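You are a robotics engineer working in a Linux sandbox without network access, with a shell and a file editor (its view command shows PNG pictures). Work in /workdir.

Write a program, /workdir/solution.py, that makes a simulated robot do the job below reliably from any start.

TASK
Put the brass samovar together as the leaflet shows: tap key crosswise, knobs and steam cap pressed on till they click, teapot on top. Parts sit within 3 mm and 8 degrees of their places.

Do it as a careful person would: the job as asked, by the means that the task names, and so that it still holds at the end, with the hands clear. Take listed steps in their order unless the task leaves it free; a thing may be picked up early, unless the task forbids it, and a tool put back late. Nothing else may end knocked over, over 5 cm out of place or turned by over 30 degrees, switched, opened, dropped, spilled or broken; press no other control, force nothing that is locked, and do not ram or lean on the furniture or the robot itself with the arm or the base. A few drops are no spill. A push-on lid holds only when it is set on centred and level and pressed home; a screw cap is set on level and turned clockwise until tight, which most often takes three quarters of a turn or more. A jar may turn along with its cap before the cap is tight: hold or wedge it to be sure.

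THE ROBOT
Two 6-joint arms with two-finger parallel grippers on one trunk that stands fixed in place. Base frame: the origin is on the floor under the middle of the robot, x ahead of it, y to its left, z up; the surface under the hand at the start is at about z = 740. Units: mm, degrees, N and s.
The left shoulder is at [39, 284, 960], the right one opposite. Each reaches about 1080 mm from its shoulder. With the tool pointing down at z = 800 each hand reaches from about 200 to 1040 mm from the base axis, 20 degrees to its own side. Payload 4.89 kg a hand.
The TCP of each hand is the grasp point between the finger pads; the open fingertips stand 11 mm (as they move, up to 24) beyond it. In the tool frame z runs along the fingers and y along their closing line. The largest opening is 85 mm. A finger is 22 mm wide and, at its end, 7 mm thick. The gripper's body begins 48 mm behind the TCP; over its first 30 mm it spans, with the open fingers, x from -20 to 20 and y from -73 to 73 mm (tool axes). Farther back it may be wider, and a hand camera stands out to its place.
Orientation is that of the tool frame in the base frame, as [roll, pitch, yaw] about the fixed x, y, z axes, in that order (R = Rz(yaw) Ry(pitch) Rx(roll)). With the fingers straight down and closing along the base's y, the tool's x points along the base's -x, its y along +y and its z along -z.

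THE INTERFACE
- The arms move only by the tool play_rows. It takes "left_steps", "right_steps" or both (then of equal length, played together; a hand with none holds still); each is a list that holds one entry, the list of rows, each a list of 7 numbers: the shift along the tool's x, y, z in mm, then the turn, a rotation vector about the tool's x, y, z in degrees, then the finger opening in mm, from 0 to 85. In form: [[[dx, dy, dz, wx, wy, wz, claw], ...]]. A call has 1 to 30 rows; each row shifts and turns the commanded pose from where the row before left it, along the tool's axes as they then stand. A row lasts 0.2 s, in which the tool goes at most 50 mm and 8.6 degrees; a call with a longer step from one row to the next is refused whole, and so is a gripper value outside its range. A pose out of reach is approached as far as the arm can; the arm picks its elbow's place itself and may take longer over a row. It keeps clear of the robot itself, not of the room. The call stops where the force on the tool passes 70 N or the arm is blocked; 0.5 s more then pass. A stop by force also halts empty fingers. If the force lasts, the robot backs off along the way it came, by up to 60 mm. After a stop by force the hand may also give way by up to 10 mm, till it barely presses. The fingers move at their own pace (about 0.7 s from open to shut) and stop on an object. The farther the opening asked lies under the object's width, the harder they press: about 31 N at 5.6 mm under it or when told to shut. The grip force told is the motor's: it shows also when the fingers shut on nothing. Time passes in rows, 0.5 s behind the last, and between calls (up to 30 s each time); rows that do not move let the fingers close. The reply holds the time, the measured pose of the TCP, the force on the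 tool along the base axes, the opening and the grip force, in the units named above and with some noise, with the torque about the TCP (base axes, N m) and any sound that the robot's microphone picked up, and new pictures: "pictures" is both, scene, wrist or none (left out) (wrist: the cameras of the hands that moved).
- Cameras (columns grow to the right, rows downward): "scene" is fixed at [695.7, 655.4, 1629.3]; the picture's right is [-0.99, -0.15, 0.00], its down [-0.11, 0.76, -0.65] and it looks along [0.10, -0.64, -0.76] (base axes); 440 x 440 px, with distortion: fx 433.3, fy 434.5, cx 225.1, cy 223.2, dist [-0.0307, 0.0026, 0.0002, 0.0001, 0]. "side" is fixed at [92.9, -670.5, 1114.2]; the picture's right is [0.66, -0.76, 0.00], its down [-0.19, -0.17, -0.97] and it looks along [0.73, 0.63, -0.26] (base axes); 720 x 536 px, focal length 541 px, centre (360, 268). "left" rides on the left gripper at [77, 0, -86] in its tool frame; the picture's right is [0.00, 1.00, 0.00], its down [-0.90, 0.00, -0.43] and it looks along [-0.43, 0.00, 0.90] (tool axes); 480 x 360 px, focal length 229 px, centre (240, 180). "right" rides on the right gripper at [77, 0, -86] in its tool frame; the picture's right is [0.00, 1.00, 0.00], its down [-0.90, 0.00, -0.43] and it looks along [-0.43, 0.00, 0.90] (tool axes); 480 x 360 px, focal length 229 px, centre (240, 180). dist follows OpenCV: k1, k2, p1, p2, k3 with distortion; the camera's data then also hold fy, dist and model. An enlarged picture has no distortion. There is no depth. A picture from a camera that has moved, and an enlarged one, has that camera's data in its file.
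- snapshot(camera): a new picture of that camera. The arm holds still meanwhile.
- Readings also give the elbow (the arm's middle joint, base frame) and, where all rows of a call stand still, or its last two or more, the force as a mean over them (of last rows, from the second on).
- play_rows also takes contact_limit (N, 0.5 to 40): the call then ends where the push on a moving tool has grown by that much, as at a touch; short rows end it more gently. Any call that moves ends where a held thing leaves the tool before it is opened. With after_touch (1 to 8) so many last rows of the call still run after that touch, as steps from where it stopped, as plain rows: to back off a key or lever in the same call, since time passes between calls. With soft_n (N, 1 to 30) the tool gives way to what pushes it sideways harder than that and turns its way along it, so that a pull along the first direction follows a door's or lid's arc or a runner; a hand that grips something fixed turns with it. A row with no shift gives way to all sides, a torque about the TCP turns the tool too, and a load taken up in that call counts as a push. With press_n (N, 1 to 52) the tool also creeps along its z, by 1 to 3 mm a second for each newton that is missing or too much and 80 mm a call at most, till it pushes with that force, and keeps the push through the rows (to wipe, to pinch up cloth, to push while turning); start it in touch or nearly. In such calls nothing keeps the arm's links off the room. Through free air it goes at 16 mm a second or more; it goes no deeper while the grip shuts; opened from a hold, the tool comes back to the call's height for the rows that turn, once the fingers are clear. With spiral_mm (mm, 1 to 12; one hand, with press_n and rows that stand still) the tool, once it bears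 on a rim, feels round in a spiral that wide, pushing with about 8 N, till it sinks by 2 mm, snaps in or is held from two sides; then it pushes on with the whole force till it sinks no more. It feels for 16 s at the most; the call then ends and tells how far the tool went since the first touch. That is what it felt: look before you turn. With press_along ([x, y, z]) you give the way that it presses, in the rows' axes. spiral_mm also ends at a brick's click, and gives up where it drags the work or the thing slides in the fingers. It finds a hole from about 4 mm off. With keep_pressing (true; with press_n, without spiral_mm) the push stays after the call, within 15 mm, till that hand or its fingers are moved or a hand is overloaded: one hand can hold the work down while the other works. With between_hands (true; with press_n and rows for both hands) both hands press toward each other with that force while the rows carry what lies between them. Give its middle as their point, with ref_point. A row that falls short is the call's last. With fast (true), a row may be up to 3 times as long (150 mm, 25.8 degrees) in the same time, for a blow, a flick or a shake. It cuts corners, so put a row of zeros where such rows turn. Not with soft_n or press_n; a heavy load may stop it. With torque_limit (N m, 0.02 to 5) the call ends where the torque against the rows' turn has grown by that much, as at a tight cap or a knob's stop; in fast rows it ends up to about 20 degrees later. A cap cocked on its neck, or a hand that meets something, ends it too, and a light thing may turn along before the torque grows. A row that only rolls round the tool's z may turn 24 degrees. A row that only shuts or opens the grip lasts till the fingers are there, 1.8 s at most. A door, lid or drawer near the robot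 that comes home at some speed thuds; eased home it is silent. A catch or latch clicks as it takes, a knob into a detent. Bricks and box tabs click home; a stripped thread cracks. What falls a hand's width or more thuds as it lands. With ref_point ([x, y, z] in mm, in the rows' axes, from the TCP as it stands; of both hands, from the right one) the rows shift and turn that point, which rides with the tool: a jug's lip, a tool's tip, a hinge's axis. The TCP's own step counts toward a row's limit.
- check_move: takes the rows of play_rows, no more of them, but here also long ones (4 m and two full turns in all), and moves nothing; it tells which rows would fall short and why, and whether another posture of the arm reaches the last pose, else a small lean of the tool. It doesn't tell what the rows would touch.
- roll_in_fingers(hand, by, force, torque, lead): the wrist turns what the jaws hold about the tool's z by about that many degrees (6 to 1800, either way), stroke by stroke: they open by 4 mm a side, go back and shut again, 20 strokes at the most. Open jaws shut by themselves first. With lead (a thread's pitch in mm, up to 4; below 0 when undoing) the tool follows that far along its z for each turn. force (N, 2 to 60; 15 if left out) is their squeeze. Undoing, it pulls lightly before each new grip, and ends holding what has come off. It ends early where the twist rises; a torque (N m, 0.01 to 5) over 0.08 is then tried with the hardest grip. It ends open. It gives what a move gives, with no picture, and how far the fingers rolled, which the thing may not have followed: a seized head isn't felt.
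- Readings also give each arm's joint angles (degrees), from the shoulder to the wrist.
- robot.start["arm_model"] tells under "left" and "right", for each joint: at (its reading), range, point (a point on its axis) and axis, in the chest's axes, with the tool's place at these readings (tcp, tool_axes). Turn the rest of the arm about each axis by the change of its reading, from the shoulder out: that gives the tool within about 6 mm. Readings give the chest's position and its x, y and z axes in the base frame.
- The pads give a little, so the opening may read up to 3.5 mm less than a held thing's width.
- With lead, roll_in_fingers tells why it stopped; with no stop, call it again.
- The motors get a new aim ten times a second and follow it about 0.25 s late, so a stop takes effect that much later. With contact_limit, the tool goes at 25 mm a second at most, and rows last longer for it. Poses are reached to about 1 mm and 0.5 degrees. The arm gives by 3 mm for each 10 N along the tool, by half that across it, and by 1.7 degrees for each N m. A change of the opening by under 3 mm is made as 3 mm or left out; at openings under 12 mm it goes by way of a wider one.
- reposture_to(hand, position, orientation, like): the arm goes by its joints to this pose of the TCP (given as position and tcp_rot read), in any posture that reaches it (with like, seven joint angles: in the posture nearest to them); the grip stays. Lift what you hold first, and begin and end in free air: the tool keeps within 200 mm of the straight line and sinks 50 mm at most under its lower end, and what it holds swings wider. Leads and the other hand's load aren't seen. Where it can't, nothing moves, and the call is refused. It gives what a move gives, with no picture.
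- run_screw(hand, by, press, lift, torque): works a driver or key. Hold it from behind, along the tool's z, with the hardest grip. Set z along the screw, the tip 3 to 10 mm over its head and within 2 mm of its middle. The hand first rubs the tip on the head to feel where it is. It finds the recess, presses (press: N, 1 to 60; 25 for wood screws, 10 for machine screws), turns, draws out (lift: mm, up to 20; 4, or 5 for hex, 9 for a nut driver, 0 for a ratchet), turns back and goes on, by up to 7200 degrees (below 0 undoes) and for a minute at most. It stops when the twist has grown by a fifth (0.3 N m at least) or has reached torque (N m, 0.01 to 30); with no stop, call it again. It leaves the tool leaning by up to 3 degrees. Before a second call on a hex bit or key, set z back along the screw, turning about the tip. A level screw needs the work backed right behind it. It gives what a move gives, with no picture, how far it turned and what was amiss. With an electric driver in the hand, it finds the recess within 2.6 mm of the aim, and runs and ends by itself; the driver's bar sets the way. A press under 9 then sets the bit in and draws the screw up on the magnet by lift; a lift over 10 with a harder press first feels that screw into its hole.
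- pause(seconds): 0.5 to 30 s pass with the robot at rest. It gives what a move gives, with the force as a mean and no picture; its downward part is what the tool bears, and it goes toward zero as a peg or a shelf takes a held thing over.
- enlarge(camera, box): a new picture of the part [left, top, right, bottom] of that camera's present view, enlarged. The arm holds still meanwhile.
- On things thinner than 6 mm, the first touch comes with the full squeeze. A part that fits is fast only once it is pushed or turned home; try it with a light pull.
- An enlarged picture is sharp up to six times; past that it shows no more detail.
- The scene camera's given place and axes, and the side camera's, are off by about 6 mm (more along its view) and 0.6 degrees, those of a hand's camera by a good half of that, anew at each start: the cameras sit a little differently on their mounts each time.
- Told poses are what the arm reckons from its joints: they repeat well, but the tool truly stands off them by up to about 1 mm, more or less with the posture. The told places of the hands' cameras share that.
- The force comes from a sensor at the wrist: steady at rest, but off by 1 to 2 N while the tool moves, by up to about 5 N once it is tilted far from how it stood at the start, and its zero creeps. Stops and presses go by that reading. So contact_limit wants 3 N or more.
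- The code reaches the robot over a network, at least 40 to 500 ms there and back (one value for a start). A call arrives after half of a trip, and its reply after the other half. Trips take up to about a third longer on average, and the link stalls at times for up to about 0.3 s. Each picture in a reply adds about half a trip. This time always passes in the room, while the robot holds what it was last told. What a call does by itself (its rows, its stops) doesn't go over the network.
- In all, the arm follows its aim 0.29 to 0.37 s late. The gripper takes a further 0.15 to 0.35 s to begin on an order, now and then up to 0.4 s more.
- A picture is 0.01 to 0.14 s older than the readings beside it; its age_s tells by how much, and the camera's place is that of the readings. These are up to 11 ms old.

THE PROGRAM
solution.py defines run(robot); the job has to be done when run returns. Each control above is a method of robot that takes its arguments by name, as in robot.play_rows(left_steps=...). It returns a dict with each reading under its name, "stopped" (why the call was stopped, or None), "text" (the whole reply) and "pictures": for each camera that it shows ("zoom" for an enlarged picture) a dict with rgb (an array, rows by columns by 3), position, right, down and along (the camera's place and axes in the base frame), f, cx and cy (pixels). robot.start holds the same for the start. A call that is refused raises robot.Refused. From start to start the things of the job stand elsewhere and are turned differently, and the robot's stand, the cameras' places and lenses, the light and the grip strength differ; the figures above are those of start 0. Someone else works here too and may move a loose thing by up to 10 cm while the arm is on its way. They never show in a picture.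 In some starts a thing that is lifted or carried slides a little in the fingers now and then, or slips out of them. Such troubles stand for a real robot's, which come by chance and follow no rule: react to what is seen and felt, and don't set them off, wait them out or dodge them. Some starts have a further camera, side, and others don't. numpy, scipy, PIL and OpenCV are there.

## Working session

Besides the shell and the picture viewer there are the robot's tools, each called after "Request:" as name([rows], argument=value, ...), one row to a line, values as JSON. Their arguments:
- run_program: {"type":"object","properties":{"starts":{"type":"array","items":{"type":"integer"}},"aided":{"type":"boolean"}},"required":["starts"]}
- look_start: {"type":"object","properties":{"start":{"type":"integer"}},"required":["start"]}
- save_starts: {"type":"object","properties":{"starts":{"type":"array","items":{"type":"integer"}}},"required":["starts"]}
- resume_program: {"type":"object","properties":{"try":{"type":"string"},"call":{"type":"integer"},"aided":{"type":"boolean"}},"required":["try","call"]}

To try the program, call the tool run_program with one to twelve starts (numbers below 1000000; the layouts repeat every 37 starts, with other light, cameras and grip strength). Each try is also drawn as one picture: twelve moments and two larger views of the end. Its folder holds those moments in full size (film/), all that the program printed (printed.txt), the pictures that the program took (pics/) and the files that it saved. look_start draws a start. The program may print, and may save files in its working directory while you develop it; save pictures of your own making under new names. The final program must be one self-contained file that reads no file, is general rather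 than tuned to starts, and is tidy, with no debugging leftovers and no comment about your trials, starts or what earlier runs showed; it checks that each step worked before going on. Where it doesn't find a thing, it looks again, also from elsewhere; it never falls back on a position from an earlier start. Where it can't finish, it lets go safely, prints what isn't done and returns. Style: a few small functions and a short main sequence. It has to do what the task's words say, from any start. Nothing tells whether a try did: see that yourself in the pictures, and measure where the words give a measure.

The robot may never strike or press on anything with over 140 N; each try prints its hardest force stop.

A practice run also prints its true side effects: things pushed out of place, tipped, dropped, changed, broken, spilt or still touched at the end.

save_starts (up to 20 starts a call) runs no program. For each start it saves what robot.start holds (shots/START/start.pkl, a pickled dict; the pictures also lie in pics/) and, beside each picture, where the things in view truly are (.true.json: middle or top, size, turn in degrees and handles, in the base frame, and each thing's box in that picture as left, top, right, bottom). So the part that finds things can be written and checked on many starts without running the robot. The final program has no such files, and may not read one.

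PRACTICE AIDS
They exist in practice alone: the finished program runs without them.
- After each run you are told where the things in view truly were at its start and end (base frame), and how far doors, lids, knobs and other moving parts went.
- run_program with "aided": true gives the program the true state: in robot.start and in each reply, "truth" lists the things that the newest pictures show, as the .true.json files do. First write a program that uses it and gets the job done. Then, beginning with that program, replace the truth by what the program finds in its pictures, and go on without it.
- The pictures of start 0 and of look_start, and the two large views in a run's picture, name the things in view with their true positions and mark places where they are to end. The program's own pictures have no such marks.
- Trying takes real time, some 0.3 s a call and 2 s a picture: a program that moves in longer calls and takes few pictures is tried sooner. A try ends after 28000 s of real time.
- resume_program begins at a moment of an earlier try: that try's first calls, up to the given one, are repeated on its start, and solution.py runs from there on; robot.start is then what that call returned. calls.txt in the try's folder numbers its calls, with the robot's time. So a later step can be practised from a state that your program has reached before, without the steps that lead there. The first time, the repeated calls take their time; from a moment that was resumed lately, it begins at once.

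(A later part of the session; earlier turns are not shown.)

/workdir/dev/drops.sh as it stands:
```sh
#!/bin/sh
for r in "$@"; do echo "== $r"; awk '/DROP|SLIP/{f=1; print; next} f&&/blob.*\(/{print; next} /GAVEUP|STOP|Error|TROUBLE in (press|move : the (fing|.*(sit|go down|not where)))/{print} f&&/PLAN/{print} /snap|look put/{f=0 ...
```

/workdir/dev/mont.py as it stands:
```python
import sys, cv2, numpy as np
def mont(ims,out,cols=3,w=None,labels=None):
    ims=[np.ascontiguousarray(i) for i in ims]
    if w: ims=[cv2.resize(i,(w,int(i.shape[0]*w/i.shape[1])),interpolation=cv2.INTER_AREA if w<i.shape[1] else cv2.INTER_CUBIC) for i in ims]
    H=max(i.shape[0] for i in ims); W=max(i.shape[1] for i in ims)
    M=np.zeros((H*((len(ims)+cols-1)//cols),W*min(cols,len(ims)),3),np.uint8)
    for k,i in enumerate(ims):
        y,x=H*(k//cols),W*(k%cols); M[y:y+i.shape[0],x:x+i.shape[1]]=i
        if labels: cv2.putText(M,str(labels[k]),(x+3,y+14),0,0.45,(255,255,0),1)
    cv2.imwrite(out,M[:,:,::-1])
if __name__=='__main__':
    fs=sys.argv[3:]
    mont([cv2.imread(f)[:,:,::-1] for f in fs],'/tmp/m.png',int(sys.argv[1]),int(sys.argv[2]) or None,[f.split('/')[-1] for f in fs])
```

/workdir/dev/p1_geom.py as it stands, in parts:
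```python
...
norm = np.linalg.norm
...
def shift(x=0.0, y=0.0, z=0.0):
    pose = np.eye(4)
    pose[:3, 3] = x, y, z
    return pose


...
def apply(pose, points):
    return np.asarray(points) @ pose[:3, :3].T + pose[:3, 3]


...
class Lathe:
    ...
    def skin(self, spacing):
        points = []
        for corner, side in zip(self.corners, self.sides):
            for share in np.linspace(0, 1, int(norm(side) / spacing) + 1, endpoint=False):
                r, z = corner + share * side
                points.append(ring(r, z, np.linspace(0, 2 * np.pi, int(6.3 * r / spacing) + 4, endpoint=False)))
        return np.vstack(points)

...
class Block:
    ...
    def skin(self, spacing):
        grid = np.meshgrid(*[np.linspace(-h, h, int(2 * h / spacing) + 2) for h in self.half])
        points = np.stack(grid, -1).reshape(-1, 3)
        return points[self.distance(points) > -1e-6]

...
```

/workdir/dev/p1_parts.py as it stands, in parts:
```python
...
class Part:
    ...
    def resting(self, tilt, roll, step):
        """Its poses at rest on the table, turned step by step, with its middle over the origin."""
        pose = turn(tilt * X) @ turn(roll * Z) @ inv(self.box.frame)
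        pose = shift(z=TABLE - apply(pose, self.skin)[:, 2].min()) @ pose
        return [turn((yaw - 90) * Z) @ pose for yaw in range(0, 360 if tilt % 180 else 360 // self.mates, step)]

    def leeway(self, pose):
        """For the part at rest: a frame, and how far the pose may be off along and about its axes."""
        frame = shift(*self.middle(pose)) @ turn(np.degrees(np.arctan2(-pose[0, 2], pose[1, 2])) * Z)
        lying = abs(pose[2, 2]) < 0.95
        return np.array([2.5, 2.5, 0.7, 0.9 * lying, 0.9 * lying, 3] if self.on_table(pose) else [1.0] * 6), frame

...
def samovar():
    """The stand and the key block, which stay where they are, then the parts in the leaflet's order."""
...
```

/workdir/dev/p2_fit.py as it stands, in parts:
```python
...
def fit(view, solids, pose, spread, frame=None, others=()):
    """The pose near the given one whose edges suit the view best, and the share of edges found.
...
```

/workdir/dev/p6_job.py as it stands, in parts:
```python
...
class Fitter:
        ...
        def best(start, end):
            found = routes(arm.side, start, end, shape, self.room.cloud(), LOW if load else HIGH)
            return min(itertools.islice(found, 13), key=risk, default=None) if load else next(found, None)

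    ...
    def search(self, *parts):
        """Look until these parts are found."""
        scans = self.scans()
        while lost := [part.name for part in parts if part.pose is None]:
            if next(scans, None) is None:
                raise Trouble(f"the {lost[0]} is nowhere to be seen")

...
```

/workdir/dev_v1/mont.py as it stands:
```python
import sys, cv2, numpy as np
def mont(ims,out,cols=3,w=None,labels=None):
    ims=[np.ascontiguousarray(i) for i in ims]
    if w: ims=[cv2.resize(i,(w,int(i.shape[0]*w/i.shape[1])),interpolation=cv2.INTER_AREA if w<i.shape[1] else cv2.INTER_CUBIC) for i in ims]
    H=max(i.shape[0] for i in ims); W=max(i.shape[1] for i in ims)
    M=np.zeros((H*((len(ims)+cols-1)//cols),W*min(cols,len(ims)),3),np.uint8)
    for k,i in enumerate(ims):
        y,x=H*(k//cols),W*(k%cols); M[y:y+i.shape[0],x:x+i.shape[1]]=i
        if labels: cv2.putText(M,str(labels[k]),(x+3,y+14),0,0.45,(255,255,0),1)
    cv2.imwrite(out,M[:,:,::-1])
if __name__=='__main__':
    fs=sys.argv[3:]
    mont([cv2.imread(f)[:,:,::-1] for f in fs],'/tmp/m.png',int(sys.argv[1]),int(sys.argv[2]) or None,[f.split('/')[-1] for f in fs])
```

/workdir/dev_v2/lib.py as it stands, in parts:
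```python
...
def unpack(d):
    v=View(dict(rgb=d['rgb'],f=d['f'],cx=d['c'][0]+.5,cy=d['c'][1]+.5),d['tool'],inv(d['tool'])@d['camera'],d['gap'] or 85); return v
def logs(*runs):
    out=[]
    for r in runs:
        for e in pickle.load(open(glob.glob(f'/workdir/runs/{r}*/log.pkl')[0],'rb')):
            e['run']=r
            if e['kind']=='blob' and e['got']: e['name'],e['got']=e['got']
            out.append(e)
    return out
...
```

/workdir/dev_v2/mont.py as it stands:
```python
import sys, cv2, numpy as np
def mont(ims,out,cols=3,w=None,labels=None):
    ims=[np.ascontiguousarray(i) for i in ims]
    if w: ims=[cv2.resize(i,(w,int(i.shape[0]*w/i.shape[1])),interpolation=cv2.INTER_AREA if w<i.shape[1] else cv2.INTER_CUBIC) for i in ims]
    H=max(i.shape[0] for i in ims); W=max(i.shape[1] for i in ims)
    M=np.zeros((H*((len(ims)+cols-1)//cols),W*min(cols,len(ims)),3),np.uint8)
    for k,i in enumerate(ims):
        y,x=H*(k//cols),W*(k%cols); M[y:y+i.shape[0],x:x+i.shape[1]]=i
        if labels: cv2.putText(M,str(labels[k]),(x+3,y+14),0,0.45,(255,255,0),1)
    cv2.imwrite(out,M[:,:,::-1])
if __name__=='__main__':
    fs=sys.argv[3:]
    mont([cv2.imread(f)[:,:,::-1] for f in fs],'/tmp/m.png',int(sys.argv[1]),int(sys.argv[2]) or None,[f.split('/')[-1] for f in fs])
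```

Request:
run_program(starts=[74,75,76,77,78,79,80,81])

```text
start 74: the program ran to its end; ended at 1627 s after 732 calls; force stops 0; side effects: none; picture: runs/027_start74/film.png
truly, at the start (base frame, mm): fire grate middle [833.0, 65.0, 755.0], turned 27.0 degrees; samovar urn middle [908.0, 328.0, 824.0], turned 173.0 degrees; tap key middle [961.0, 39.0, 768.0], turned 58.0 degrees; samovar lid middle [943.0, -240.0, 753.0], turned 20.0 degrees; samovar crown middle [789.0, -356.0, 756.0], turned 8.0 degrees; small teapot middle [949.0, -401.0, 773.0], turned -150.0 degrees; small teapot lid middle [735.0, 313.0, 755.0], turned 77.0 degrees; lid knob middle [812.0, -151.0, 751.0], turned -128.0 degrees; lid knob middle [746.0, -268.0, 751.0], turned -176.0 degrees; steam cap middle [668.0, -45.0, 748.0], turned 137.0 degrees; key block middle [705.0, 180.0, 753.0], turned -90.0 degrees; samovar stand middle [870.0, -50.0, 767.0], turned -90.0 degrees
truly, at the end (base frame, mm): fire grate middle [870.0, -50.0, 785.0], turned 25.0 degrees; samovar urn middle [842.0, -50.0, 865.0], turned -90.0 degrees; tap key middle [780.0, -50.0, 848.0], turned -89.0 degrees; samovar lid middle [870.0, -48.0, 918.0], turned -89.0 degrees; samovar crown middle [871.0, -49.0, 951.0], turned -115.0 degrees; small teapot middle [871.0, -48.0, 986.0], turned -89.0 degrees; small teapot lid middle [870.0, -47.0, 1027.0], turned 12.0 degrees; lid knob middle [837.0, -73.0, 926.0], turned -133.0 degrees; lid knob middle [871.0, -96.0, 931.0], turned 94.0 degrees; steam cap middle [691.0, 72.0, 750.0], turned -27.0 degrees
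GAVEUP left knob the left knob is nowhere to be seen
GAVEUP steam cap  the steam cap is not where it should be

start 75: the program ran to its end; ended at 999 s after 380 calls; force stops 0; side effects: none; picture: runs/027_start75/film.png
truly, at the start (base frame, mm): fire grate middle [759.0, -9.0, 755.0], turned -71.0 degrees; samovar urn middle [1021.0, 175.0, 824.0], turned 90.0 degrees; tap key middle [720.0, 216.0, 748.0], turned 88.0 degrees; samovar lid middle [856.0, -213.0, 753.0], turned -95.0 degrees; samovar crown middle [714.0, -331.0, 756.0], turned 161.0 degrees; small teapot middle [853.0, -467.0, 773.0], turned 179.0 degrees; small teapot lid middle [669.0, 349.0, 755.0], turned 68.0 degrees; lid knob middle [747.0, -77.0, 751.0], turned 98.0 degrees; lid knob middle [993.0, 15.0, 751.0], turned -53.0 degrees; steam cap middle [755.0, -150.0, 748.0], turned 68.0 degrees; key block middle [796.0, 241.0, 753.0], turned -94.0 degrees; samovar stand middle [870.0, -50.0, 767.0], turned -90.0 degrees
truly, at the end (base frame, mm): fire grate middle [870.0, -51.0, 785.0], turned -81.0 degrees; samovar urn middle [842.0, -50.0, 865.0], turned -90.0 degrees; tap key middle [781.0, -49.0, 848.0], turned -90.0 degrees; samovar lid middle [871.0, -50.0, 918.0], turned -90.0 degrees; samovar crown middle [871.0, -50.0, 951.0], turned -142.0 degrees; small teapot middle [880.0, -223.0, 774.0], turned -141.0 degrees; small teapot lid middle [669.0, 349.0, 755.0], turned 68.0 degrees; lid knob middle [860.0, -140.0, 751.0], turned -164.0 degrees; lid knob middle [872.0, -2.0, 931.0], turned -174.0 degrees; steam cap middle [919.0, -50.0, 928.0], turned 124.0 degrees
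GAVEUP right knob nd can bring the right knob to its place
GAVEUP teapot o hand can bring the teapot to its place
Stopped, because gave up on the teapot: no hand can bring the teapot to its place. Not in place: right knob, teapot, teapot lid.

start 76: the program ran to its end; ended at 913 s after 338 calls; force stops 0; side effects: none; picture: runs/027_start76/film.png
truly, at the start (base frame, mm): fire grate middle [719.0, -3.0, 755.0], turned 82.0 degrees; samovar urn middle [953.0, 237.0, 824.0], turned -129.0 degrees; tap key middle [799.0, 419.0, 768.0], turned -85.0 degrees; samovar lid middle [803.0, -242.0, 753.0], turned -83.0 degrees; samovar crown middle [766.0, -459.0, 756.0], turned -62.0 degrees; small teapot middle [917.0, -508.0, 773.0], turned -62.0 degrees; small teapot lid middle [707.0, 295.0, 755.0], turned 62.0 degrees; lid knob middle [827.0, -370.0, 751.0], turned -93.0 degrees; lid knob middle [700.0, -363.0, 751.0], turned 134.0 degrees; steam cap middle [948.0, -161.0, 748.0], turned 23.0 degrees; key block middle [705.0, 180.0, 753.0], turned -90.0 degrees
truly, at the end (base frame, mm): fire grate middle [870.0, -50.0, 785.0], turned 64.0 degrees; samovar urn middle [842.0, -49.0, 865.0], turned -90.0 degrees; tap key middle [739.0, 274.0, 748.0], turned -29.0 degrees; samovar lid middle [870.0, -49.0, 918.0], turned -90.0 degrees; samovar crown middle [870.0, -50.0, 951.0], turned 41.0 degrees; small teapot middle [871.0, -48.0, 986.0], turned -90.0 degrees; small teapot lid middle [870.0, -49.0, 1027.0], turned 51.0 degrees; lid knob middle [824.0, -293.0, 751.0], turned -40.0 degrees; lid knob middle [870.0, -1.0, 931.0], turned 159.0 degrees; steam cap middle [918.0, -49.0, 928.0], turned -119.0 degrees
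GAVEUP tap key  hand can bring the tap key to its place
GAVEUP right knob nd can bring the right knob to its place

start 77: the program ran to its end; ended at 890 s after 340 calls; force stops 0; side effects: none; picture: runs/027_start77/film.png
truly, at the start (base frame, mm): fire grate middle [830.0, 561.0, 755.0], turned 18.0 degrees; samovar urn middle [888.0, 298.0, 824.0], turned 89.0 degrees; tap key middle [707.0, 107.0, 768.0], turned 161.0 degrees; samovar lid middle [832.0, -48.0, 753.0], turned 94.0 degrees; samovar crown middle [731.0, -270.0, 756.0], turned 104.0 degrees; small teapot middle [897.0, -348.0, 773.0], turned 77.0 degrees; small teapot lid middle [680.0, 40.0, 755.0], turned 21.0 degrees; lid knob middle [716.0, -97.0, 751.0], turned 19.0 degrees; lid knob middle [647.0, -78.0, 751.0], turned -132.0 degrees; steam cap middle [816.0, -147.0, 748.0], turned -67.0 degrees; key block middle [655.0, 330.0, 753.0], turned -90.0 degrees
truly, at the end (base frame, mm): fire grate middle [821.0, 99.0, 785.0], turned 29.0 degrees; samovar urn middle [793.0, 100.0, 865.0], turned -90.0 degrees; tap key middle [731.0, 100.0, 848.0], turned 90.0 degrees; samovar lid middle [822.0, 101.0, 918.0], turned -89.0 degrees; samovar crown middle [822.0, 100.0, 951.0], turned 137.0 degrees; small teapot middle [682.0, -261.0, 778.0], turned 4.0 degrees; small teapot lid middle [680.0, 41.0, 755.0], turned 21.0 degrees; lid knob middle [823.0, 53.0, 931.0], turned 62.0 degrees; lid knob middle [822.0, 149.0, 931.0], turned 117.0 degrees; steam cap middle [888.0, 118.0, 749.0], turned -170.0 degrees; key block middle [655.0, 330.0, 753.0], turned -90.0 degrees
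GAVEUP steam cap and can bring the steam cap to its place
GAVEUP teapot o hand can bring the teapot to its place
Stopped, because gave up on the teapot: no hand can bring the teapot to its place. Not in place: steam cap, teapot, teapot lid.

start 78: the program ran to its end; ended at 1499 s after 485 calls; force stops 0; side effects: none; picture: runs/027_start78/film.png
truly, at the start (base frame, mm): fire grate middle [935.0, 6.0, 755.0], turned 55.0 degrees; samovar urn middle [841.0, 343.0, 824.0], turned 179.0 degrees; tap key middle [759.0, 503.0, 768.0], turned 37.0 degrees; samovar lid middle [878.0, -141.0, 753.0], turned 16.0 degrees; samovar crown middle [649.0, -271.0, 756.0], turned -140.0 degrees; small teapot middle [834.0, -311.0, 773.0], turned 87.0 degrees; small teapot lid middle [635.0, 482.0, 755.0], turned 133.0 degrees; lid knob middle [625.0, 131.0, 751.0], turned -97.0 degrees; lid knob middle [778.0, -20.0, 751.0], turned -127.0 degrees; steam cap middle [616.0, -38.0, 748.0], turned -176.0 degrees; key block middle [655.0, 330.0, 753.0], turned -90.0 degrees; samovar stand middle [820.0, 100.0, 767.0], turned -90.0 degrees
truly, at the end (base frame, mm): fire grate middle [820.0, 99.0, 785.0], turned 41.0 degrees; samovar urn middle [975.0, 146.0, 832.0], turned -92.0 degrees; tap key middle [649.0, 283.0, 748.0], turned 81.0 degrees; samovar lid middle [1160.0, 102.0, 759.0], turned -85.0 degrees; samovar crown middle [716.0, 108.0, 756.0], turned -80.0 degrees; small teapot middle [834.0, -311.0, 773.0], turned 87.0 degrees; small teapot lid middle [635.0, 482.0, 755.0], turned 133.0 degrees; lid knob middle [1154.0, 151.0, 756.0], turned -142.0 degrees; lid knob middle [889.0, -69.0, 751.0], turned -131.0 degrees; steam cap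 middle [1112.0, 98.0, 753.0], turned 33.0 degrees; key block middle [655.0, 332.0, 753.0], turned -90.0 degrees
GAVEUP tap key  hand can bring the tap key to its place
GAVEUP right knob the right knob is not where it should be
GAVEUP crown crown: the urn is not where it should be
Stopped, because gave up on the crown: the urn is not where it should be. Not in place: tap key, right knob, crown, teapot, teapot lid.

start 79: the program ran to its end; ended at 1151 s after 513 calls; force stops 0; side effects: none; picture: runs/027_start79/film.png
truly, at the start (base frame, mm): fire grate middle [734.0, 396.0, 755.0], turned 36.0 degrees; samovar urn middle [917.0, 248.0, 824.0], turned -78.0 degrees; tap key middle [745.0, -21.0, 768.0], turned 56.0 degrees; samovar lid middle [922.0, -354.0, 753.0], turned -161.0 degrees; samovar crown middle [814.0, -170.0, 756.0], turned 172.0 degrees; small teapot middle [748.0, -442.0, 773.0], turned 153.0 degrees; small teapot lid middle [735.0, 260.0, 755.0], turned -166.0 degrees; lid knob middle [697.0, -238.0, 751.0], turned -132.0 degrees; lid knob middle [661.0, -90.0, 751.0], turned 171.0 degrees; steam cap middle [959.0, -152.0, 748.0], turned 100.0 degrees; key block middle [705.0, 180.0, 753.0], turned -90.0 degrees; samovar stand middle [870.0, -50.0, 767.0], turned -90.0 degrees
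truly, at the end (base frame, mm): fire grate middle [869.0, -49.0, 785.0], turned -28.0 degrees; samovar urn middle [842.0, -51.0, 865.0], turned -90.0 degrees; tap key middle [710.0, -25.0, 748.0], turned -15.0 degrees; samovar lid middle [870.0, -51.0, 918.0], turned -90.0 degrees; samovar crown middle [871.0, -51.0, 951.0], turned 157.0 degrees; small teapot middle [871.0, -50.0, 986.0], turned -90.0 degrees; small teapot lid middle [870.0, -50.0, 1027.0], turned -177.0 degrees; lid knob middle [759.0, -234.0, 755.0], turned 62.0 degrees; lid knob middle [747.0, -36.0, 751.0], turned -107.0 degrees; steam cap middle [918.0, -50.0, 928.0], turned 111.0 degrees
GAVEUP tap key the tap key is nowhere to be seen
GAVEUP left knob and can bring the left knob to its place
GAVEUP right knob nd can bring the right knob to its place

start 80: the program ran to its end; ended at 1129 s after 400 calls; force stops 0; side effects: none; picture: runs/027_start80/film.png
truly, at the start (base frame, mm): fire grate middle [959.0, 86.0, 755.0], turned -93.0 degrees; samovar urn middle [937.0, 313.0, 824.0], turned -137.0 degrees; tap key middle [657.0, 342.0, 768.0], turned 29.0 degrees; samovar lid middle [768.0, -161.0, 753.0], turned 87.0 degrees; samovar crown middle [674.0, -298.0, 756.0], turned 45.0 degrees; small teapot middle [820.0, -412.0, 773.0], turned 64.0 degrees; small teapot lid middle [722.0, 121.0, 755.0], turned -28.0 degrees; lid knob middle [639.0, -148.0, 751.0], turned 162.0 degrees; lid knob middle [848.0, 110.0, 751.0], turned -104.0 degrees; steam cap middle [713.0, -31.0, 748.0], turned -32.0 degrees; key block middle [655.0, 230.0, 753.0], turned -90.0 degrees
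truly, at the end (base frame, mm): fire grate middle [819.0, 0.0, 785.0], turned -111.0 degrees; samovar urn middle [793.0, 0.0, 865.0], turned -90.0 degrees; tap key middle [732.0, 0.0, 848.0], turned -90.0 degrees; samovar lid middle [821.0, 0.0, 918.0], turned -89.0 degrees; samovar crown middle [821.0, 0.0, 951.0], turned -154.0 degrees; small teapot middle [823.0, 1.0, 986.0], turned -90.0 degrees; small teapot lid middle [823.0, 1.0, 1027.0], turned -85.0 degrees; lid knob middle [822.0, -48.0, 931.0], turned -45.0 degrees; lid knob middle [820.0, 48.0, 931.0], turned -132.0 degrees; steam cap middle [869.0, 1.0, 928.0], turned -146.0 degrees

start 81: the program ran to its end; ended at 1071 s after 402 calls; force stops 0; side effects: sv knob on the floor; picture: runs/027_start81/film.png
truly, at the start (base frame, mm): fire grate middle [676.0, -41.0, 755.0], turned 172.0 degrees; samovar urn middle [919.0, 335.0, 824.0], turned -34.0 degrees; tap key middle [991.0, 22.0, 768.0], turned 176.0 degrees; samovar lid middle [861.0, -202.0, 753.0], turned -81.0 degrees; samovar crown middle [711.0, -260.0, 756.0], turned -82.0 degrees; small teapot middle [857.0, -351.0, 773.0], turned 21.0 degrees; small teapot lid middle [705.0, 56.0, 755.0], turned -68.0 degrees; lid knob middle [622.0, -158.0, 751.0], turned -24.0 degrees; lid knob middle [705.0, -364.0, 751.0], turned -117.0 degrees; steam cap middle [646.0, 145.0, 748.0], turned 42.0 degrees; key block middle [655.0, 230.0, 753.0], turned -90.0 degrees; samovar stand middle [820.0, 0.0, 767.0], turned -90.0 degrees
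truly, at the end (base frame, mm): fire grate middle [820.0, 0.0, 785.0], turned -35.0 degrees; samovar urn middle [792.0, -1.0, 865.0], turned -90.0 degrees; tap key middle [730.0, 0.0, 848.0], turned 93.0 degrees; samovar lid middle [820.0, 0.0, 918.0], turned -90.0 degrees; samovar crown middle [821.0, 0.0, 951.0], turned -42.0 degrees; small teapot middle [821.0, 0.0, 986.0], turned -91.0 degrees; small teapot lid middle [821.0, 0.0, 1027.0], turned 168.0 degrees; lid knob middle [627.0, -45.0, 11.0], turned 79.0 degrees; lid knob middle [820.0, -48.0, 931.0], turned 110.0 degrees; steam cap middle [948.0, 30.0, 749.0], turned 72.0 degrees
GAVEUP left knob the left knob is nowhere to be seen
GAVEUP steam cap and can bring the steam cap to its place
```

```bash
cd /workdir/dev && ./drops.sh 027_start78 | uniq | head -70; for s in 74 75 76 77 79 80 81; do ./drops.sh 027_start$s | grep -E '==|DROP|SLIP|tilt [0-9]|GAVE|STOP' | uniq | awk '/DROP|==|GAVE|STOP|SLIP/{n=0} n++<2' | tr '\n' '|' | sed 's/|#[0-9]* \(DROP\|SLIP\|GAVE\)/\n\1/g; s/|#[0-9]* [a-z ]*,/ ->/g; s/heard: //g; s/ of [0-9]* at/ at/g; s/no hand can bring the [a-z ]*/NOWAY/g'; echo; done
```

```text
== 027_start78
#49 DROP grate row 7 of 12 at [846 78 834. ] rel [ 26 -21] []
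#56 grate, [901 32 755. ], tilt 0 yaw -90 .67
#56 PLAN grate left w 12 SEAT az-20 tilt10 -> az-30 tilt10 0.2s
#91 DROP tap key row 14 of 27 at [675 249 794] rel [-55. 149] []
#99 tap key, [649 282 747], tilt 101 yaw -99 .17
#99 GAVEUP tap key gave up on the tap key: no hand can bring the tap key to its place
#99 PLAN lid right w 56 SEAT az106 tilt20 -> az0 tilt20 0.2s
#123 DROP left knob row 13 of 28 at [779 274 856] rel [-39 125. ] []
#130 left knob, [858 228 750], tilt 90 yaw -117 .47
#130 PLAN left knob left w 21 rest, [920. , 320, 740. ], 1 az-27 tilt50 -> az-50 tilt40 60.8s
#143 PLAN left knob left w 21 SEAT az-10 tilt10 -> az-70 tilt10 0.3s
#184 DROP right knob row 13 of 25 at [ 835 -103 831] rel [ 15 -156] []
#191 right knob, [888 -66 750], tilt 90 yaw 45 .56
#191 PLAN right knob right w 21 rest, [ 859, -124, 747], 0 az-45 tilt0 -> az-90 tilt12 17.9s
#193 TROUBLE in move : the right knob is not where it should be
#196 right knob, [888 -66 750], tilt 89 yaw 45 .57
#196 PLAN right knob right w 21 rest, [ 859, -124, 747], 0 az-45 tilt1 -> az-90 tilt12 5.4s
#198 TROUBLE in move : the right knob is not where it should be
#201 right knob, [888 -66. 750], tilt 90 yaw 45 .58
#201 PLAN right knob right w 21 rest, [ 859, -124, 747], 0 az-45 tilt0 -> az-90 tilt12 5.2s
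#203 TROUBLE in move : the right knob is not where it should be
#206 right knob, [888 -65 750], tilt 90 yaw 45 .56
#206 PLAN right knob right w 21 rest, [ 859, -124, 747], 0 az-45 tilt0 -> az-90 tilt12 13.1s
#208 TROUBLE in move : the right knob is not where it should be
#211 right knob, [888 -65 750], tilt 90 yaw 45 .55
#211 PLAN right knob right w 21 rest, [ 859, -124, 747], 0 az-45 tilt0 -> az-90 tilt12 5.4s
#213 TROUBLE in move : the right knob is not where it should be
#216 right knob, [888 -66. 750], tilt 90 yaw 45 .55
#216 PLAN right knob right w 21 rest, [ 859, -124, 747], 0 az-45 tilt0 -> az-90 tilt12 11.0s
#218 TROUBLE in move : the right knob is not where it should be
#221 right knob, [888 -65 750], tilt 89 yaw 45 .56
#221 PLAN right knob right w 21 rest, [ 859, -124, 747], 0 az-45 tilt1 -> az-90 tilt12 8.5s
#223 TROUBLE in move : the right knob is not where it should be
#226 right knob, [888 -66 750], tilt 90 yaw 45 .56
#226 PLAN right knob right w 21 rest, [ 859, -124, 747], 0 az-45 tilt0 -> az-90 tilt12 6.3s
#228 TROUBLE in move : the right knob is not where it should be
#228 GAVEUP right knob gave up on the right knob: the right knob is not where it should be
#228 PLAN steam cap left w 16 rest, [700. , -99, 740. ], 1 az4 tilt60 -> az-50 tilt30 27.0s
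#242 PLAN steam cap left w 16 SEAT az-50 tilt10 -> az-20 tilt10 0.4s
#249 DROP steam cap row 7 of 25 at [ 826 -138 787] rel [ -42 -239] []
#256 steam cap, [ 789 -139 753], tilt 0 yaw -90 .78
#256 PLAN steam cap left w 16 SEAT az-40 tilt10 -> az-20 tilt10 1.0s
#285 DROP crown row 22 of 27 at [830 43 989] rel [ 9 -56] [heard: thud]
#300 crown, [728 111 771], tilt 73 yaw -79 .68
#300 PLAN crown left w 74 SEAT az11 tilt43 -> az-70 tilt30 0.4s
#315 TROUBLE in move : the crown is not where it should be
#318 crown, [712 107 756], tilt 0 yaw -90 .77
#318 PLAN crown left w 74 SEAT az-40 tilt30 -> az-20 tilt30 5.7s
#336 TROUBLE in move : the urn is not where it should be
#339 crown, [713. 107 756], tilt 0 yaw -90 .77
#339 PLAN crown left w 74 SEAT az-50 tilt30 -> az-20 tilt30 11.4s
#357 TROUBLE in move : the urn is not where it should be
#360 crown, [713. 107 756], tilt 0 yaw -90 .77
#360 PLAN crown left w 74 SEAT az-50 tilt30 -> az-20 tilt30 12.2s
#378 TROUBLE in move : the urn is not where it should be
#381 crown, [713 107 756], tilt 0 yaw -90 .77
#381 PLAN crown left w 74 SEAT az-50 tilt30 -> az-20 tilt30 7.2s
#399 TROUBLE in move : the urn is not where it should be
#402 crown, [714 108 756], tilt 0 yaw -90 .76
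#402 PLAN crown left w 74 SEAT az-50 tilt30 -> az-20 tilt30 5.5s
#420 TROUBLE in move : the urn is not where it should be
#423 crown, [714 108 756], tilt 0 yaw -90 .76
#423 PLAN crown left w 74 SEAT az-50 tilt30 -> az-20 tilt30 5.5s
#441 TROUBLE in move : the urn is not where it should be
#444 crown, [715 108 756], tilt 0 yaw -90 .76
#444 PLAN crown left w 74 SEAT az-50 tilt30 -> az-20 tilt30 5.3s
#462 TROUBLE in move : the urn is not where it should be
#465 crown, [715 108 756], tilt 0 yaw -90 .76
#465 PLAN crown left w 74 SEAT az-50 tilt30 -> az-20 tilt30 5.2s
== 027_start74
DROP grate row 7 at [860 -20 833] rel [-9 29. ] [] -> [845 37 754], tilt 0 yaw -90 .74
DROP tap key row 7 at [780 54 809] rel [ 1. 104] [] -> [771 76 747], tilt 101 yaw -57 .79
DROP left knob row 16 at [861 -54 979] rel [ -7 -53. ] []
GAVEUP left knob the left knob is nowhere to be seen
DROP right knob row 13 at [ 868 -194 888] rel [ -2. -96] [thud] -> [ 741 -268 750], tilt 90 yaw 97 .55
DROP steam cap row 6 at [774 71 872] rel [-143 119] [] -> [690 73 748], tilt 90 yaw 48 .58
GAVEUP steam cap gave up on the steam cap: the steam cap is not where it should be
DROP crown row 11 at [ 845 -206 924] rel [ -25 -157] [thud] -> [ 927 -154 756], tilt 180 yaw -90 .74
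DROP teapot row 11 at [ 833 -276. 835] rel [ -35 -226] [] -> [ 834 -301 773. ], tilt 0 yaw -168 .42
DROP teapot lid row 7 at [820 231 787] rel [-50 280] [] -> [795 268 755], tilt 0 yaw -90 .84|
== 027_start75
DROP grate row 5 at [818 28 798] rel [-53. 78] [] -> [777 4 754], tilt 0 yaw -90 .77
DROP left knob row 9 at [841 103 766] rel [-21 270] [] -> [894 96 750], tilt 78 yaw -100 .47
DROP tap key row 9 at [722 138 769] rel [-58 188] [] -> [707. 153 747], tilt 101 yaw -130 .80
SLIP at [ 855 -213 792] in row 4 right hand: the he [] -> [ 858 -212 753], tilt 0 yaw 119 .63
SLIP at [847 157 801] in row 8 left hand: the hel [] -> [868 151. 750], tilt 90 yaw -108 .76
DROP right knob row 20 at [ 867 -193 890] rel [ -3 -95] [thud] -> [ 853 -175 755], tilt 180 yaw -90 .76
GAVEUP right knob gave up on the right knob: NOWAY
DROP steam cap row 10 at [ 767. -246 772] rel [-152 -196. ] [] -> [ 781 -251 748], tilt 90 yaw -152 .79
DROP crown row 6 at [ 811 -276 792] rel [ -60 -226] [] -> [ 781 -302 756], tilt 0 yaw -90 .83
DROP teapot row 19 at [ 845 -175 983] rel [ -25 -125] [thud] -> [ 881 -223 775], tilt 58 yaw 23 .60
GAVEUP teapot gave up on the teapot: NOWAY|
== 027_start76
DROP grate row 8 at [831 32 827] rel [-40 84. ] [] -> [799 35 754], tilt 0 yaw -90 .74
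DROP tap key row 9 at [755 261 791] rel [-24 310] [] -> [740 273 747], tilt 101 yaw -29 0.72
GAVEUP tap key gave up on the tap key: NOWAY
DROP left knob row 24 at [868. -33 988] rel [ -1 -32] [thud] -> [ 744 -178 750], tilt 78 yaw 147 .65
DROP right knob row 10 at [ 815 -259 783] rel [ -54 -162] [] -> [ 824 -260 755], tilt 180 yaw -90 .73
GAVEUP right knob gave up on the right knob: NOWAY
DROP steam cap row 11 at [ 900. -275 762] rel [ -18 -226] [] -> [ 862 -285 748], tilt 90 yaw 30 .70
DROP crown row 19 at [ 838 -173 948. ] rel [ -31 -122] [thud] -> [ 804 -237 756], tilt 0 yaw -90 .78
DROP teapot row 7 at [ 831 -439 797] rel [ -38 -389] [] -> [ 850 -480 772], tilt 0 yaw 112 .34
DROP teapot lid row 14 at [837 148 913] rel [-32 198] [thud] -> [810 216 755], tilt 0 yaw -90 .84|
== 027_start77
DROP grate row 7 at [732. 457 779. ] rel [-88 357] [] -> [745 482 754], tilt 0 yaw -90 .72
SLIP at [904 340 934] in row 10 left hand: the he [] -> [911 313 823], tilt 0 yaw 66 .84
DROP tap key row 9 at [713. 165 869] rel [-18 65] [] -> [676 148. 747], tilt 101 yaw -36 .77
DROP left knob row 16 at [709 190 861. ] rel [-113 43] [] -> [586. 142 750], tilt 78 yaw 104 .70
DROP right knob row 22 at [819 9 952] rel [ -3 -41] [thud] -> [ 794 -376 750], tilt 90 yaw 97 .79
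DROP steam cap row 14 at [878 22 949] rel [ 7 -77] [thud] -> [888 118 748], tilt 90 yaw -169 .57
GAVEUP steam cap gave up on the steam cap: NOWAY
DROP crown row 7 at [ 764. -139 801] rel [ -58 -240] [] -> [ 754 -170 756], tilt 0 yaw -90 .76
DROP teapot row 27 at [ 809 70 1013] rel [-12 -29] [thud] -> [ 683 -261 778], tilt 124 yaw -3 .64
GAVEUP teapot gave up on the teapot: NOWAY|
== 027_start79
DROP grate row 13 at [822 158 806] rel [-45 209. ] [] -> [811 187 754], tilt 0 yaw -90 .67
DROP tap key row 7 at [755 -30. 891] rel [-24 20] [thud]
GAVEUP tap key the tap key is nowhere to be seen
DROP left knob row 13 at [787 23 919] rel [-82 26] [thud] -> [745 -36 750], tilt 78 yaw 154 .67
GAVEUP left knob gave up on the left knob: NOWAY
DROP right knob row 6 at [ 790 -244 797] rel [ -80 -145] [] -> [ 759 -234 755], tilt 180 yaw -90 .75
GAVEUP right knob gave up on the right knob: NOWAY-> [ 780 -290 748], tilt 90 yaw 90 .85
DROP steam cap row 16 at [ 872 -143 941] rel [-45 -93] [thud] -> [1029 -165 748], tilt 90 yaw -75 .76
DROP crown row 8 at [ 774 -137 912] rel [-96 -87] [thud] -> [ 786 -167 756], tilt 0 yaw -90 .82
DROP teapot row 6 at [ 821 -366 797] rel [ -49 -315] [] -> [ 797 -351 775], tilt 60 yaw 42 .71
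DROP teapot lid row 15 at [853 115 969] rel [-16 166] [thud] -> [852 137 755], tilt 0 yaw -90 .39|
== 027_start80
DROP grate row 5 at [870 107 800] rel [ 49 109] [] -> [895 106 755], tilt 0 yaw -90 .75
DROP tap key row 6 at [712 282 791] rel [-18 282] [] -> [697 311 767], tilt 0 yaw 5 .63
DROP left knob row 24 at [836 111 924] rel [17 62] [thud] -> [823 144 750], tilt 77 yaw -141 .63
DROP right knob row 14 at [ 826 -197 823] rel [ 6. -149] [] -> [ 797 -158 750], tilt 90 yaw 100 .65
DROP steam cap row 9 at [ 827 -173 835] rel [ -41 -175] [] -> [ 791 -168 753. ], tilt 0 yaw -90 .81
DROP crown row 7 at [ 741 -265 780] rel [ -81 -265] [] -> [ 712 -285 756], tilt 0 yaw -90 .81
DROP teapot row 8 at [ 784 -320 797. ] rel [ -37 -320] [] -> [ 792 -358 773], tilt 0 yaw -149 .83
DROP teapot lid row 5 at [722 119 895] rel [-100 118] [] -> [729 113 755], tilt 0 yaw -90 .86|
== 027_start81
DROP grate row 6 at [745 -20 833] rel [-73 -21. ] [] -> [716 -28 754], tilt 0 yaw -90 .70
DROP tap key row 6 at [915 111 791] rel [ 31. -171] [] -> [934 110 747], tilt 100 yaw 176 .62
DROP left knob row 5 at [612 -52. 778] rel [-207 -99] [thud, thud]
GAVEUP left knob the left knob is nowhere to be seen
DROP right knob row 5 at [ 762 -325 781] rel [ -57. -277] [] -> [ 771 -269 750], tilt 90 yaw -14 .53
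DROP steam cap row 21 at [870 31 968] rel [ 3 32. ] [thud] -> [946 30 748], tilt 90 yaw -107 .73
GAVEUP steam cap gave up on the steam cap: NOWAY
DROP crown row 15 at [ 758 -128 934] rel [ -61 -128] [thud] -> [ 766 -114 771], tilt 74 yaw 155 .74
DROP teapot row 6 at [ 781 -336 797] rel [ -38 -336] [] -> [ 809 -355 773], tilt 0 yaw 178 .86
DROP teapot lid row 18 at [ 844 112 1038] rel [ 23 112] [thud] -> [832 171 753], tilt 134 yaw 43 .85|
```

```bash
cd /workdir/runs; sed -n '/#300 PLAN/,/#318 PLAN/p' 027_start78/dbg.txt | cut -c1-150; grep -m2 'FAILED' 027_start78/dbg.txt | cut -c1-150; grep -m1 'table steam cap.*FAILED' 027_start74/dbg.txt | cut -c1-150;  sed -n '/DROP tap key/,/GAVEUP/p' 027_start79/dbg.txt | grep -E 'SCAN|blob \[ ?[67][0-9.]* +-?[0-9]{1,2}\.' | cut -c1-110 | head -12; n=$(grep -m1 'table steam cap.*FAILED' 027_start74/dbg.txt | sed 's/.*#\([0-9]*\).*/\1/'); python ../dev/mont.py 4 400 027_start78/f193.jpg 027_start78/f191.jpg 027_start74/f$n.jpg 027_start78/f300.jpg $(ls 027_start78/f3*.jpg | awk -F'/f' '$2+0>300 && $2+0<319' | head -4)
```

```text
  778 #300 PLAN crown left w 74 SEAT az11 tilt43 q6 26 sp46 -> az-70 tilt30 q6 119 sp48 0.4s
  784 #302   look table crown sup 0.68 0.15 0.68 0.12 0.68 0.16 d [-0.4  0.1 -0.2] [-0.   0.1 -0.2] at [743.  114.6 766.1] 
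  792 #304     lower z 780.5 to go [ 1.5  0.  -0.8] F [-1.  -0.6 -1.2] gap 85.1  
  806 #309   look hand  crown sup 0.20 0.21 0.17 d [-3.8 -0.1 -2. ] [-0.3 -0.9 -0.5] at [819.5 104.1 968.4] FAILED
  806 #309 DO put_back
  820 #313     lower z 784.9 to go [ -0.9   0.2 -44.8] F [-1.1 -0.9 -1.6] gap 73.7 touch 
  824 #315 TROUBLE in move : the crown is not where it should be
  828 #316 SCAN left [ 650.   340.9 1110.6] missing 1
  828 #318   blob [717.7 103.6] ('crown', '[712.9 107.9 756.4]', 'tilt 0 yaw -90') 0.77 0.29 0.29 0.23
  828 #318 PLAN crown left w 74 SEAT az-40 tilt30 q6 -27 sp45 -> az-20 tilt30 q6 -6 sp68 5.7s
  485 #193   look table right knob sup 0.27 0.15 0.31 0.09 0.26 0.07 d [-0.1 -0.2  0.1] [-0.1 -0.1 -4.5] at [877.2 -56.  750.8] FAILED
  503 #198   look table right knob sup 0.32 0.14 0.27 0.14 0.30 0.14 d [1.  0.8 0.2] [ -0.1  -0.1 -10.6] at [878.7 -54.5 750.9] FAILED
  951 #424   look table steam cap sup 0.19 0.22 0.18 0.15 0.19 0.20 d [ 0.6 -0.4 -0. ] [-0.  -0.  -3.7] at [681.7  82.1 748.5] FAILED
  242 #115 SCAN right [ 649.9 -339.4 1109.6] missing 1
  242 #117   blob [713.2 -61.6] None 0.43 0.37 0.27
  242 #118   blob [724.7 -45.3] None 0.43 0.38 0.38
  242 #121   blob [736.6 -24.4] None 0.38 0.36 0.41
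  249 #123 SCAN right [ 650.1  -89.3 1109.8] missing 1
  249 #126   blob [737.8 -31.1] None 0.39 0.28
  249 #127   blob [718.1 -51.8] None 0.39 0.28
  249 #136   blob [606.2 -93.2] None 
  249 #137   blob [606.2 -71.2] None 
  262 #140 SCAN left [ 650.7  340.3 1110.2] missing 1
  262 #142   blob [737.6 -38.7] None 0.34 0.26 0.28
  262 #143   blob [725.6 -55.1] None 0.31 0.27 0.29
```

View /tmp/m.png

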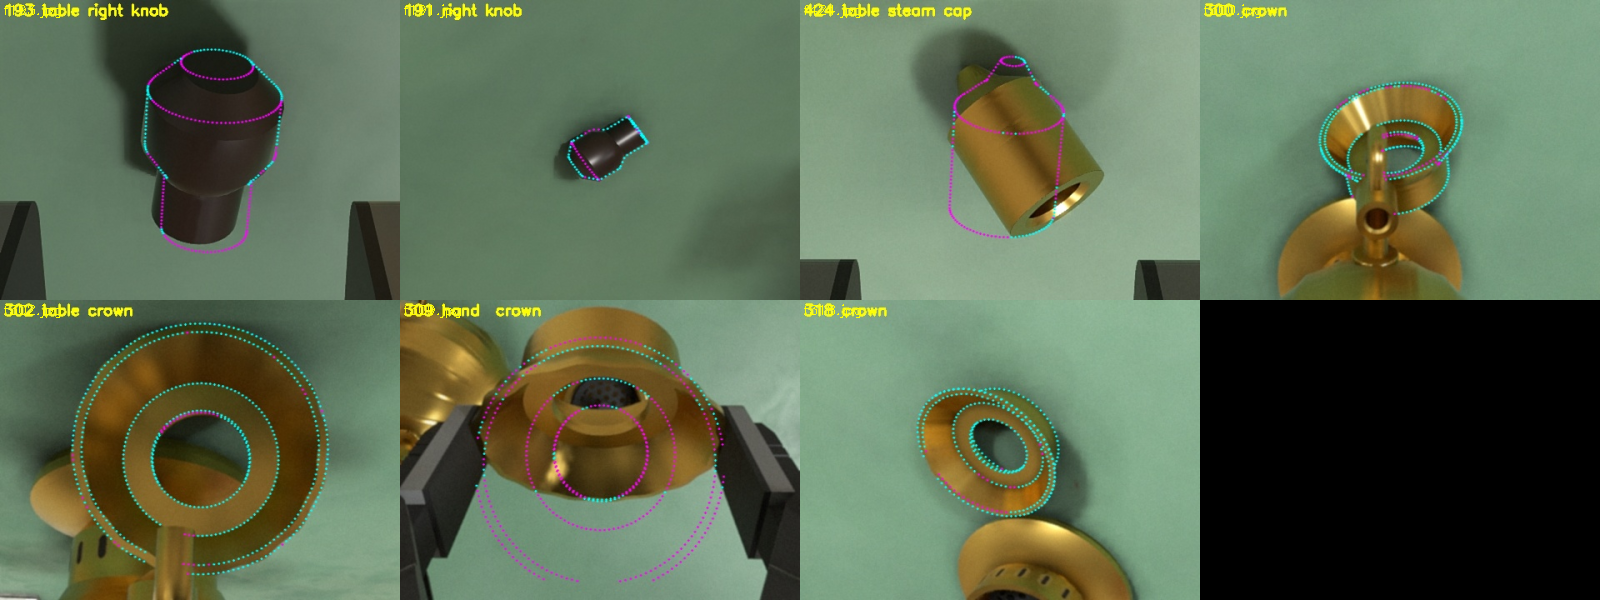

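```bash
cd /workdir/runs; python ../dev/mont.py 4 400 027_start79/f117.jpg 027_start79/f126.jpg 027_start79/f142.jpg 027_start79/f127.jpg; grep -h ' blob .*(' 02[2-7]_start*/dbg.txt | sed "s/.*('\([a-z ]*\)'.*tilt \([0-9]*\) .*') \(.*\)/\1|\2|\3/" | awk -F'|' '{n=split($3,a," "); m=0; for(i=1;i<=n;i++) if(a[i]>m) m=a[i]; k=$1; sub(/left |right /,"",k); v[k]=v[k] " " int(m*100)} END{for(k in v) print k ":" v[k]}' | python -c "
import sys,numpy as np
for l in sys.stdin:
    k,v=l.split(':'); v=np.array(v.split(),int); print(k,len(v),np.percentile(v,[0,5,10,25,50,75,100]))"; grep -h ' look ' 02[2-7]_start*/dbg.txt | grep -v FAILED | grep sup | python -c "
import sys,re,numpy as np,collections
D=collections.defaultdict(list)
for l in sys.stdin:
    m=re.search(r'look (\w+) +([a-z ]+) sup ([0-9. ]+) d',l); D[m[1],m[2].replace('left ','').replace('right ','')].append(max(map(float,m[3].split())))
for k in sorted(D): print(k,len(D[k]),np.percentile(D[k],[0,5,25,50,100]).round(2))"
```

```text
crown 41 [68. 73. 74. 76. 78. 82. 87.]
steam cap 45 [47. 56. 56. 70. 75. 80. 91.]
stand 24 [71.   72.15 73.3  75.75 79.   82.   82.  ]
urn 25 [66.  68.2 69.4 80.  82.  84.  87. ]
lid 27 [62.  62.3 63.  64.5 67.  69.  74. ]
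teapot lid 30 [79.   79.45 80.9  82.   84.   85.75 91.  ]
tap key 33 [62.  63.6 65.  68.  73.  77.  84. ]
key block 24 [88.   91.15 92.   93.   93.   94.25 97.  ]
knob 72 [53.   60.55 62.   67.   70.   76.   82.  ]
grate 34 [64.   65.95 67.   71.   74.   76.75 80.  ]
teapot 34 [64.   64.   66.2  76.   84.   86.75 89.  ]
('hand', 'crown') 30 [0.56 0.56 0.59 0.66 0.85]
('hand', 'grate') 24 [0.6  0.61 0.64 0.66 0.72]
('hand', 'knob') 58 [0.59 0.63 0.71 0.77 0.92]
('hand', 'lid') 23 [0.69 0.71 0.74 0.75 0.79]
('hand', 'steam cap') 66 [0.67 0.69 0.73 0.75 0.89]
('hand', 'tap key') 29 [0.69 0.71 0.73 0.74 0.82]
('hand', 'teapot') 18 [0.69 0.7  0.73 0.78 0.82]
('hand', 'teapot lid') 18 [0.65 0.67 0.68 0.69 0.8 ]
('hand', 'urn') 27 [0.75 0.75 0.78 0.79 0.84]
('put', 'crown') 20 [0.6  0.61 0.63 0.67 0.7 ]
('put', 'grate') 24 [0.59 0.59 0.61 0.64 0.72]
('put', 'knob') 1 [0.89 0.89 0.89 0.89 0.89]
('put', 'lid') 48 [0.62 0.64 0.71 0.72 0.77]
('put', 'steam cap') 21 [0.8  0.8  0.82 0.82 0.87]
('put', 'tap key') 19 [0.69 0.7  0.73 0.76 0.82]
('put', 'teapot') 34 [0.67 0.72 0.78 0.79 0.85]
('put', 'teapot lid') 17 [0.63 0.63 0.65 0.67 0.73]
('put', 'urn') 41 [0.74 0.77 0.78 0.81 0.86]
('seat', 'crown') 11 [0.53 0.54 0.56 0.59 0.63]
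('seat', 'knob') 1 [0.72 0.72 0.72 0.72 0.72]
('seat', 'lid') 67 [0.53 0.55 0.69 0.72 0.84]
('seat', 'stand') 42 [0.64 0.67 0.7  0.72 0.91]
('seat', 'steam cap') 5 [0.7  0.7  0.7  0.71 0.73]
('seat', 'teapot') 17 [0.7  0.7  0.71 0.73 0.76]
('seat', 'urn') 62 [0.67 0.72 0.76 0.79 0.89]
('table', 'crown') 39 [0.58 0.6  0.62 0.66 0.73]
('table', 'grate') 34 [0.61 0.64 0.66 0.67 0.78]
('table', 'knob') 74 [0.49 0.63 0.69 0.73 0.84]
('table', 'lid') 99 [0.59 0.63 0.67 0.7  0.78]
('table', 'steam cap') 71 [0.64 0.7  0.76 0.81 0.88]
('table', 'tap key') 39 [0.64 0.68 0.76 0.78 0.83]
('table', 'teapot') 118 [0.62 0.69 0.79 0.8  0.86]
('table', 'teapot lid') 24 [0.69 0.81 0.85 0.86 0.88]
('table', 'urn') 97 [0.66 0.75 0.79 0.81 0.87]
```

View /tmp/m.png

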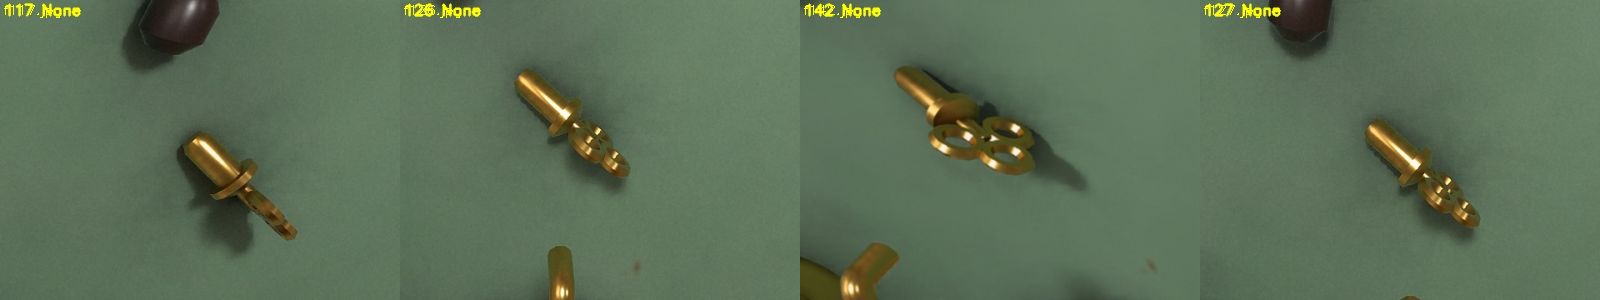

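```bash
cd /workdir/dev && cat > stable.py <<'EOF'
from lib import *
def com(part):
    # volume-weighted
    tot=0; c=np.zeros(3)
    for s in part.solids:
        p=s.corners; 
        if norm(p[0]-p[-1])>0: p=np.vstack([p,p[:1]])
        r0,z0,r1,z1=p[:-1,0],p[:-1,1],p[1:,0],p[1:,1]; cr=r0*z1-r1*z0
        V=2*np.pi*np.sum((r0+r1)*cr)/6; M=2*np.pi*np.sum((r0*z1+2*r0*z0+2*r1*z1+r1*z0)*cr)/24
        tot+=V; c+=V*apply(s.frame,[0,0,M/V])
    return c/tot
for part in samovar()[2:]:
    if part.name=='right knob': continue
    pts=skin(part.solids,.5 if part.box.half.max()<30 else 1.2); pts=pts[ConvexHull(pts).vertices]; c=com(part); q=pts-c
    rng=np.random.default_rng(0); D=rng.normal(size=(300,3)); D/=norm(D,axis=1)[:,None]
    for it in range(900):
        k=(D@q.T).argmax(1); p=q[k]; g=p-(p*D).sum(1)[:,None]*D; D-=g/(norm(g,axis=1)[:,None]+1e-9)*(.02 if it<700 else .003); D/=norm(D,axis=1)[:,None]
    up=-D; tilt=np.degrees(np.arccos(up[:,2])); roll=np.degrees(np.arctan2(up[:,0],up[:,1]))
    if part.mates>2: roll*=0
    if part.mates==2: roll=(roll+90)%180-90
    roll[(tilt<2)|(tilt>178)]=0
    G=[]
    for t,r in zip(tilt,roll):
        for g in G:
            if abs(g[0]-t)<3 and abs(g[1]-r)<5: g[2]+=1; break
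        else: G.append([t,r,1])
    print(part.name,'com',c.round(1),[(round(t),round(r),round(n/3)) for t,r,n in sorted(G,key=lambda g:-g[2]) if n>2],'| have',part.lies,part.falls)
E=[e for e in logs('027_start79') if e['kind']=='blob' and e['n'] in(117,126,142)]
key=samovar()[4]
for e in E:
    v=unpack(e['view']); best=[]
    for t in (79,88,95):
      for r in (-60,-45,-30,30,45,60):
        for pose in key.resting(t,r,30):
            p=shift(710,-25)@pose; sp,fr=key.leeway(p)
            try: p,s=fit(v,key.solids,p,np.array([6,6,.7,3,6,9]),fr)
            except Trouble: continue
            best.append((round(s,2),round(np.degrees(np.arccos(p[2,2]))),round(np.degrees(np.arctan2(p[2,0],p[2,1])))))
    print(sorted(best)[-3:])
EOF
OMP_NUM_THREADS=1 python stable.py
```

```text
grate com [0.  0.  5.4] [(132, 0, 59), (0, 0, 40)] | have () [(20, 0), (132, 0)]
urn com [-0.  -2.1 64.4] [(61, 67, 16), (61, -67, 13), (138, -2, 10), (79, 146, 9), (0, 0, 8), (50, 67, 8), (114, 31, 7), (51, -67, 6), (79, -147, 5), (138, -140, 4), (114, -31, 3), (138, 140, 3), (144, 90, 2), (144, -90, 1)] | have () [(88, -153), (88, 153), (61, -78), (61, 78), (62, -120), (62, 120), (116, -30), (116, 30)]
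tap key com [ 0.  -0.  25.4] [(102, -1, 99)] | have [(101, 0)] ()
lid com [0.  0.4 9.6] [(180, 0, 54), (0, 0, 46)] | have () ()
left knob com [ 0.   0.  17.6] [(78, 0, 39), (90, 0, 37), (135, 0, 17), (0, 0, 4), (180, 0, 3)] | have [(90, 0)] [(78, 0), (180, 0)]
steam cap com [ 0.   0.  11.5] [(90, 0, 70), (130, 0, 21), (0, 0, 9)] | have [(90, 0)] ()
crown com [ 0.   0.  15.7] [(74, 0, 46), (180, 0, 31), (0, 0, 24)] | have () [(74, 0), (180, 0)]
teapot com [ 0.2  0.  32.2] [(180, 0, 14), (0, 0, 8), (56, 136, 6), (56, -131, 5), (57, 44, 5), (125, -20, 4), (98, 147, 3), (125, 150, 3), (56, -51, 3), (125, -158, 3), (56, 37, 3), (98, 33, 3), (56, -36, 2), (125, 30, 2), (56, 171, 2), (57, -157, 2), (56, -144, 2), (57, 25, 2), (125, 8, 2), (57, 13, 2), (57, 142, 2), (56, 161, 2), (125, -11, 1), (57, -177, 1), (57, -13, 1), (56, -167, 1), (98, 2, 1), (125, 19, 1), (56, 6, 1)] | have () [(57, -129), (57, -51), (99, -153), (99, -27), (124, -159), (124, -21), (180, 0)]
teapot lid com [0.  0.  9.3] [(133, 0, 54), (0, 0, 45)] | have () [(20, 0), (134, 0)]
[(np.float64(0.24), 96, -52), (np.float64(0.25), 80, -49), (np.float64(0.27), 88, -50)]
[(np.float64(0.22), 78, 28), (np.float64(0.22), 88, 66), (np.float64(0.22), 96, 65)]
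[(np.float64(0.36), 91, -49), (np.float64(0.38), 80, 50), (np.float64(0.41), 100, -47)]
```

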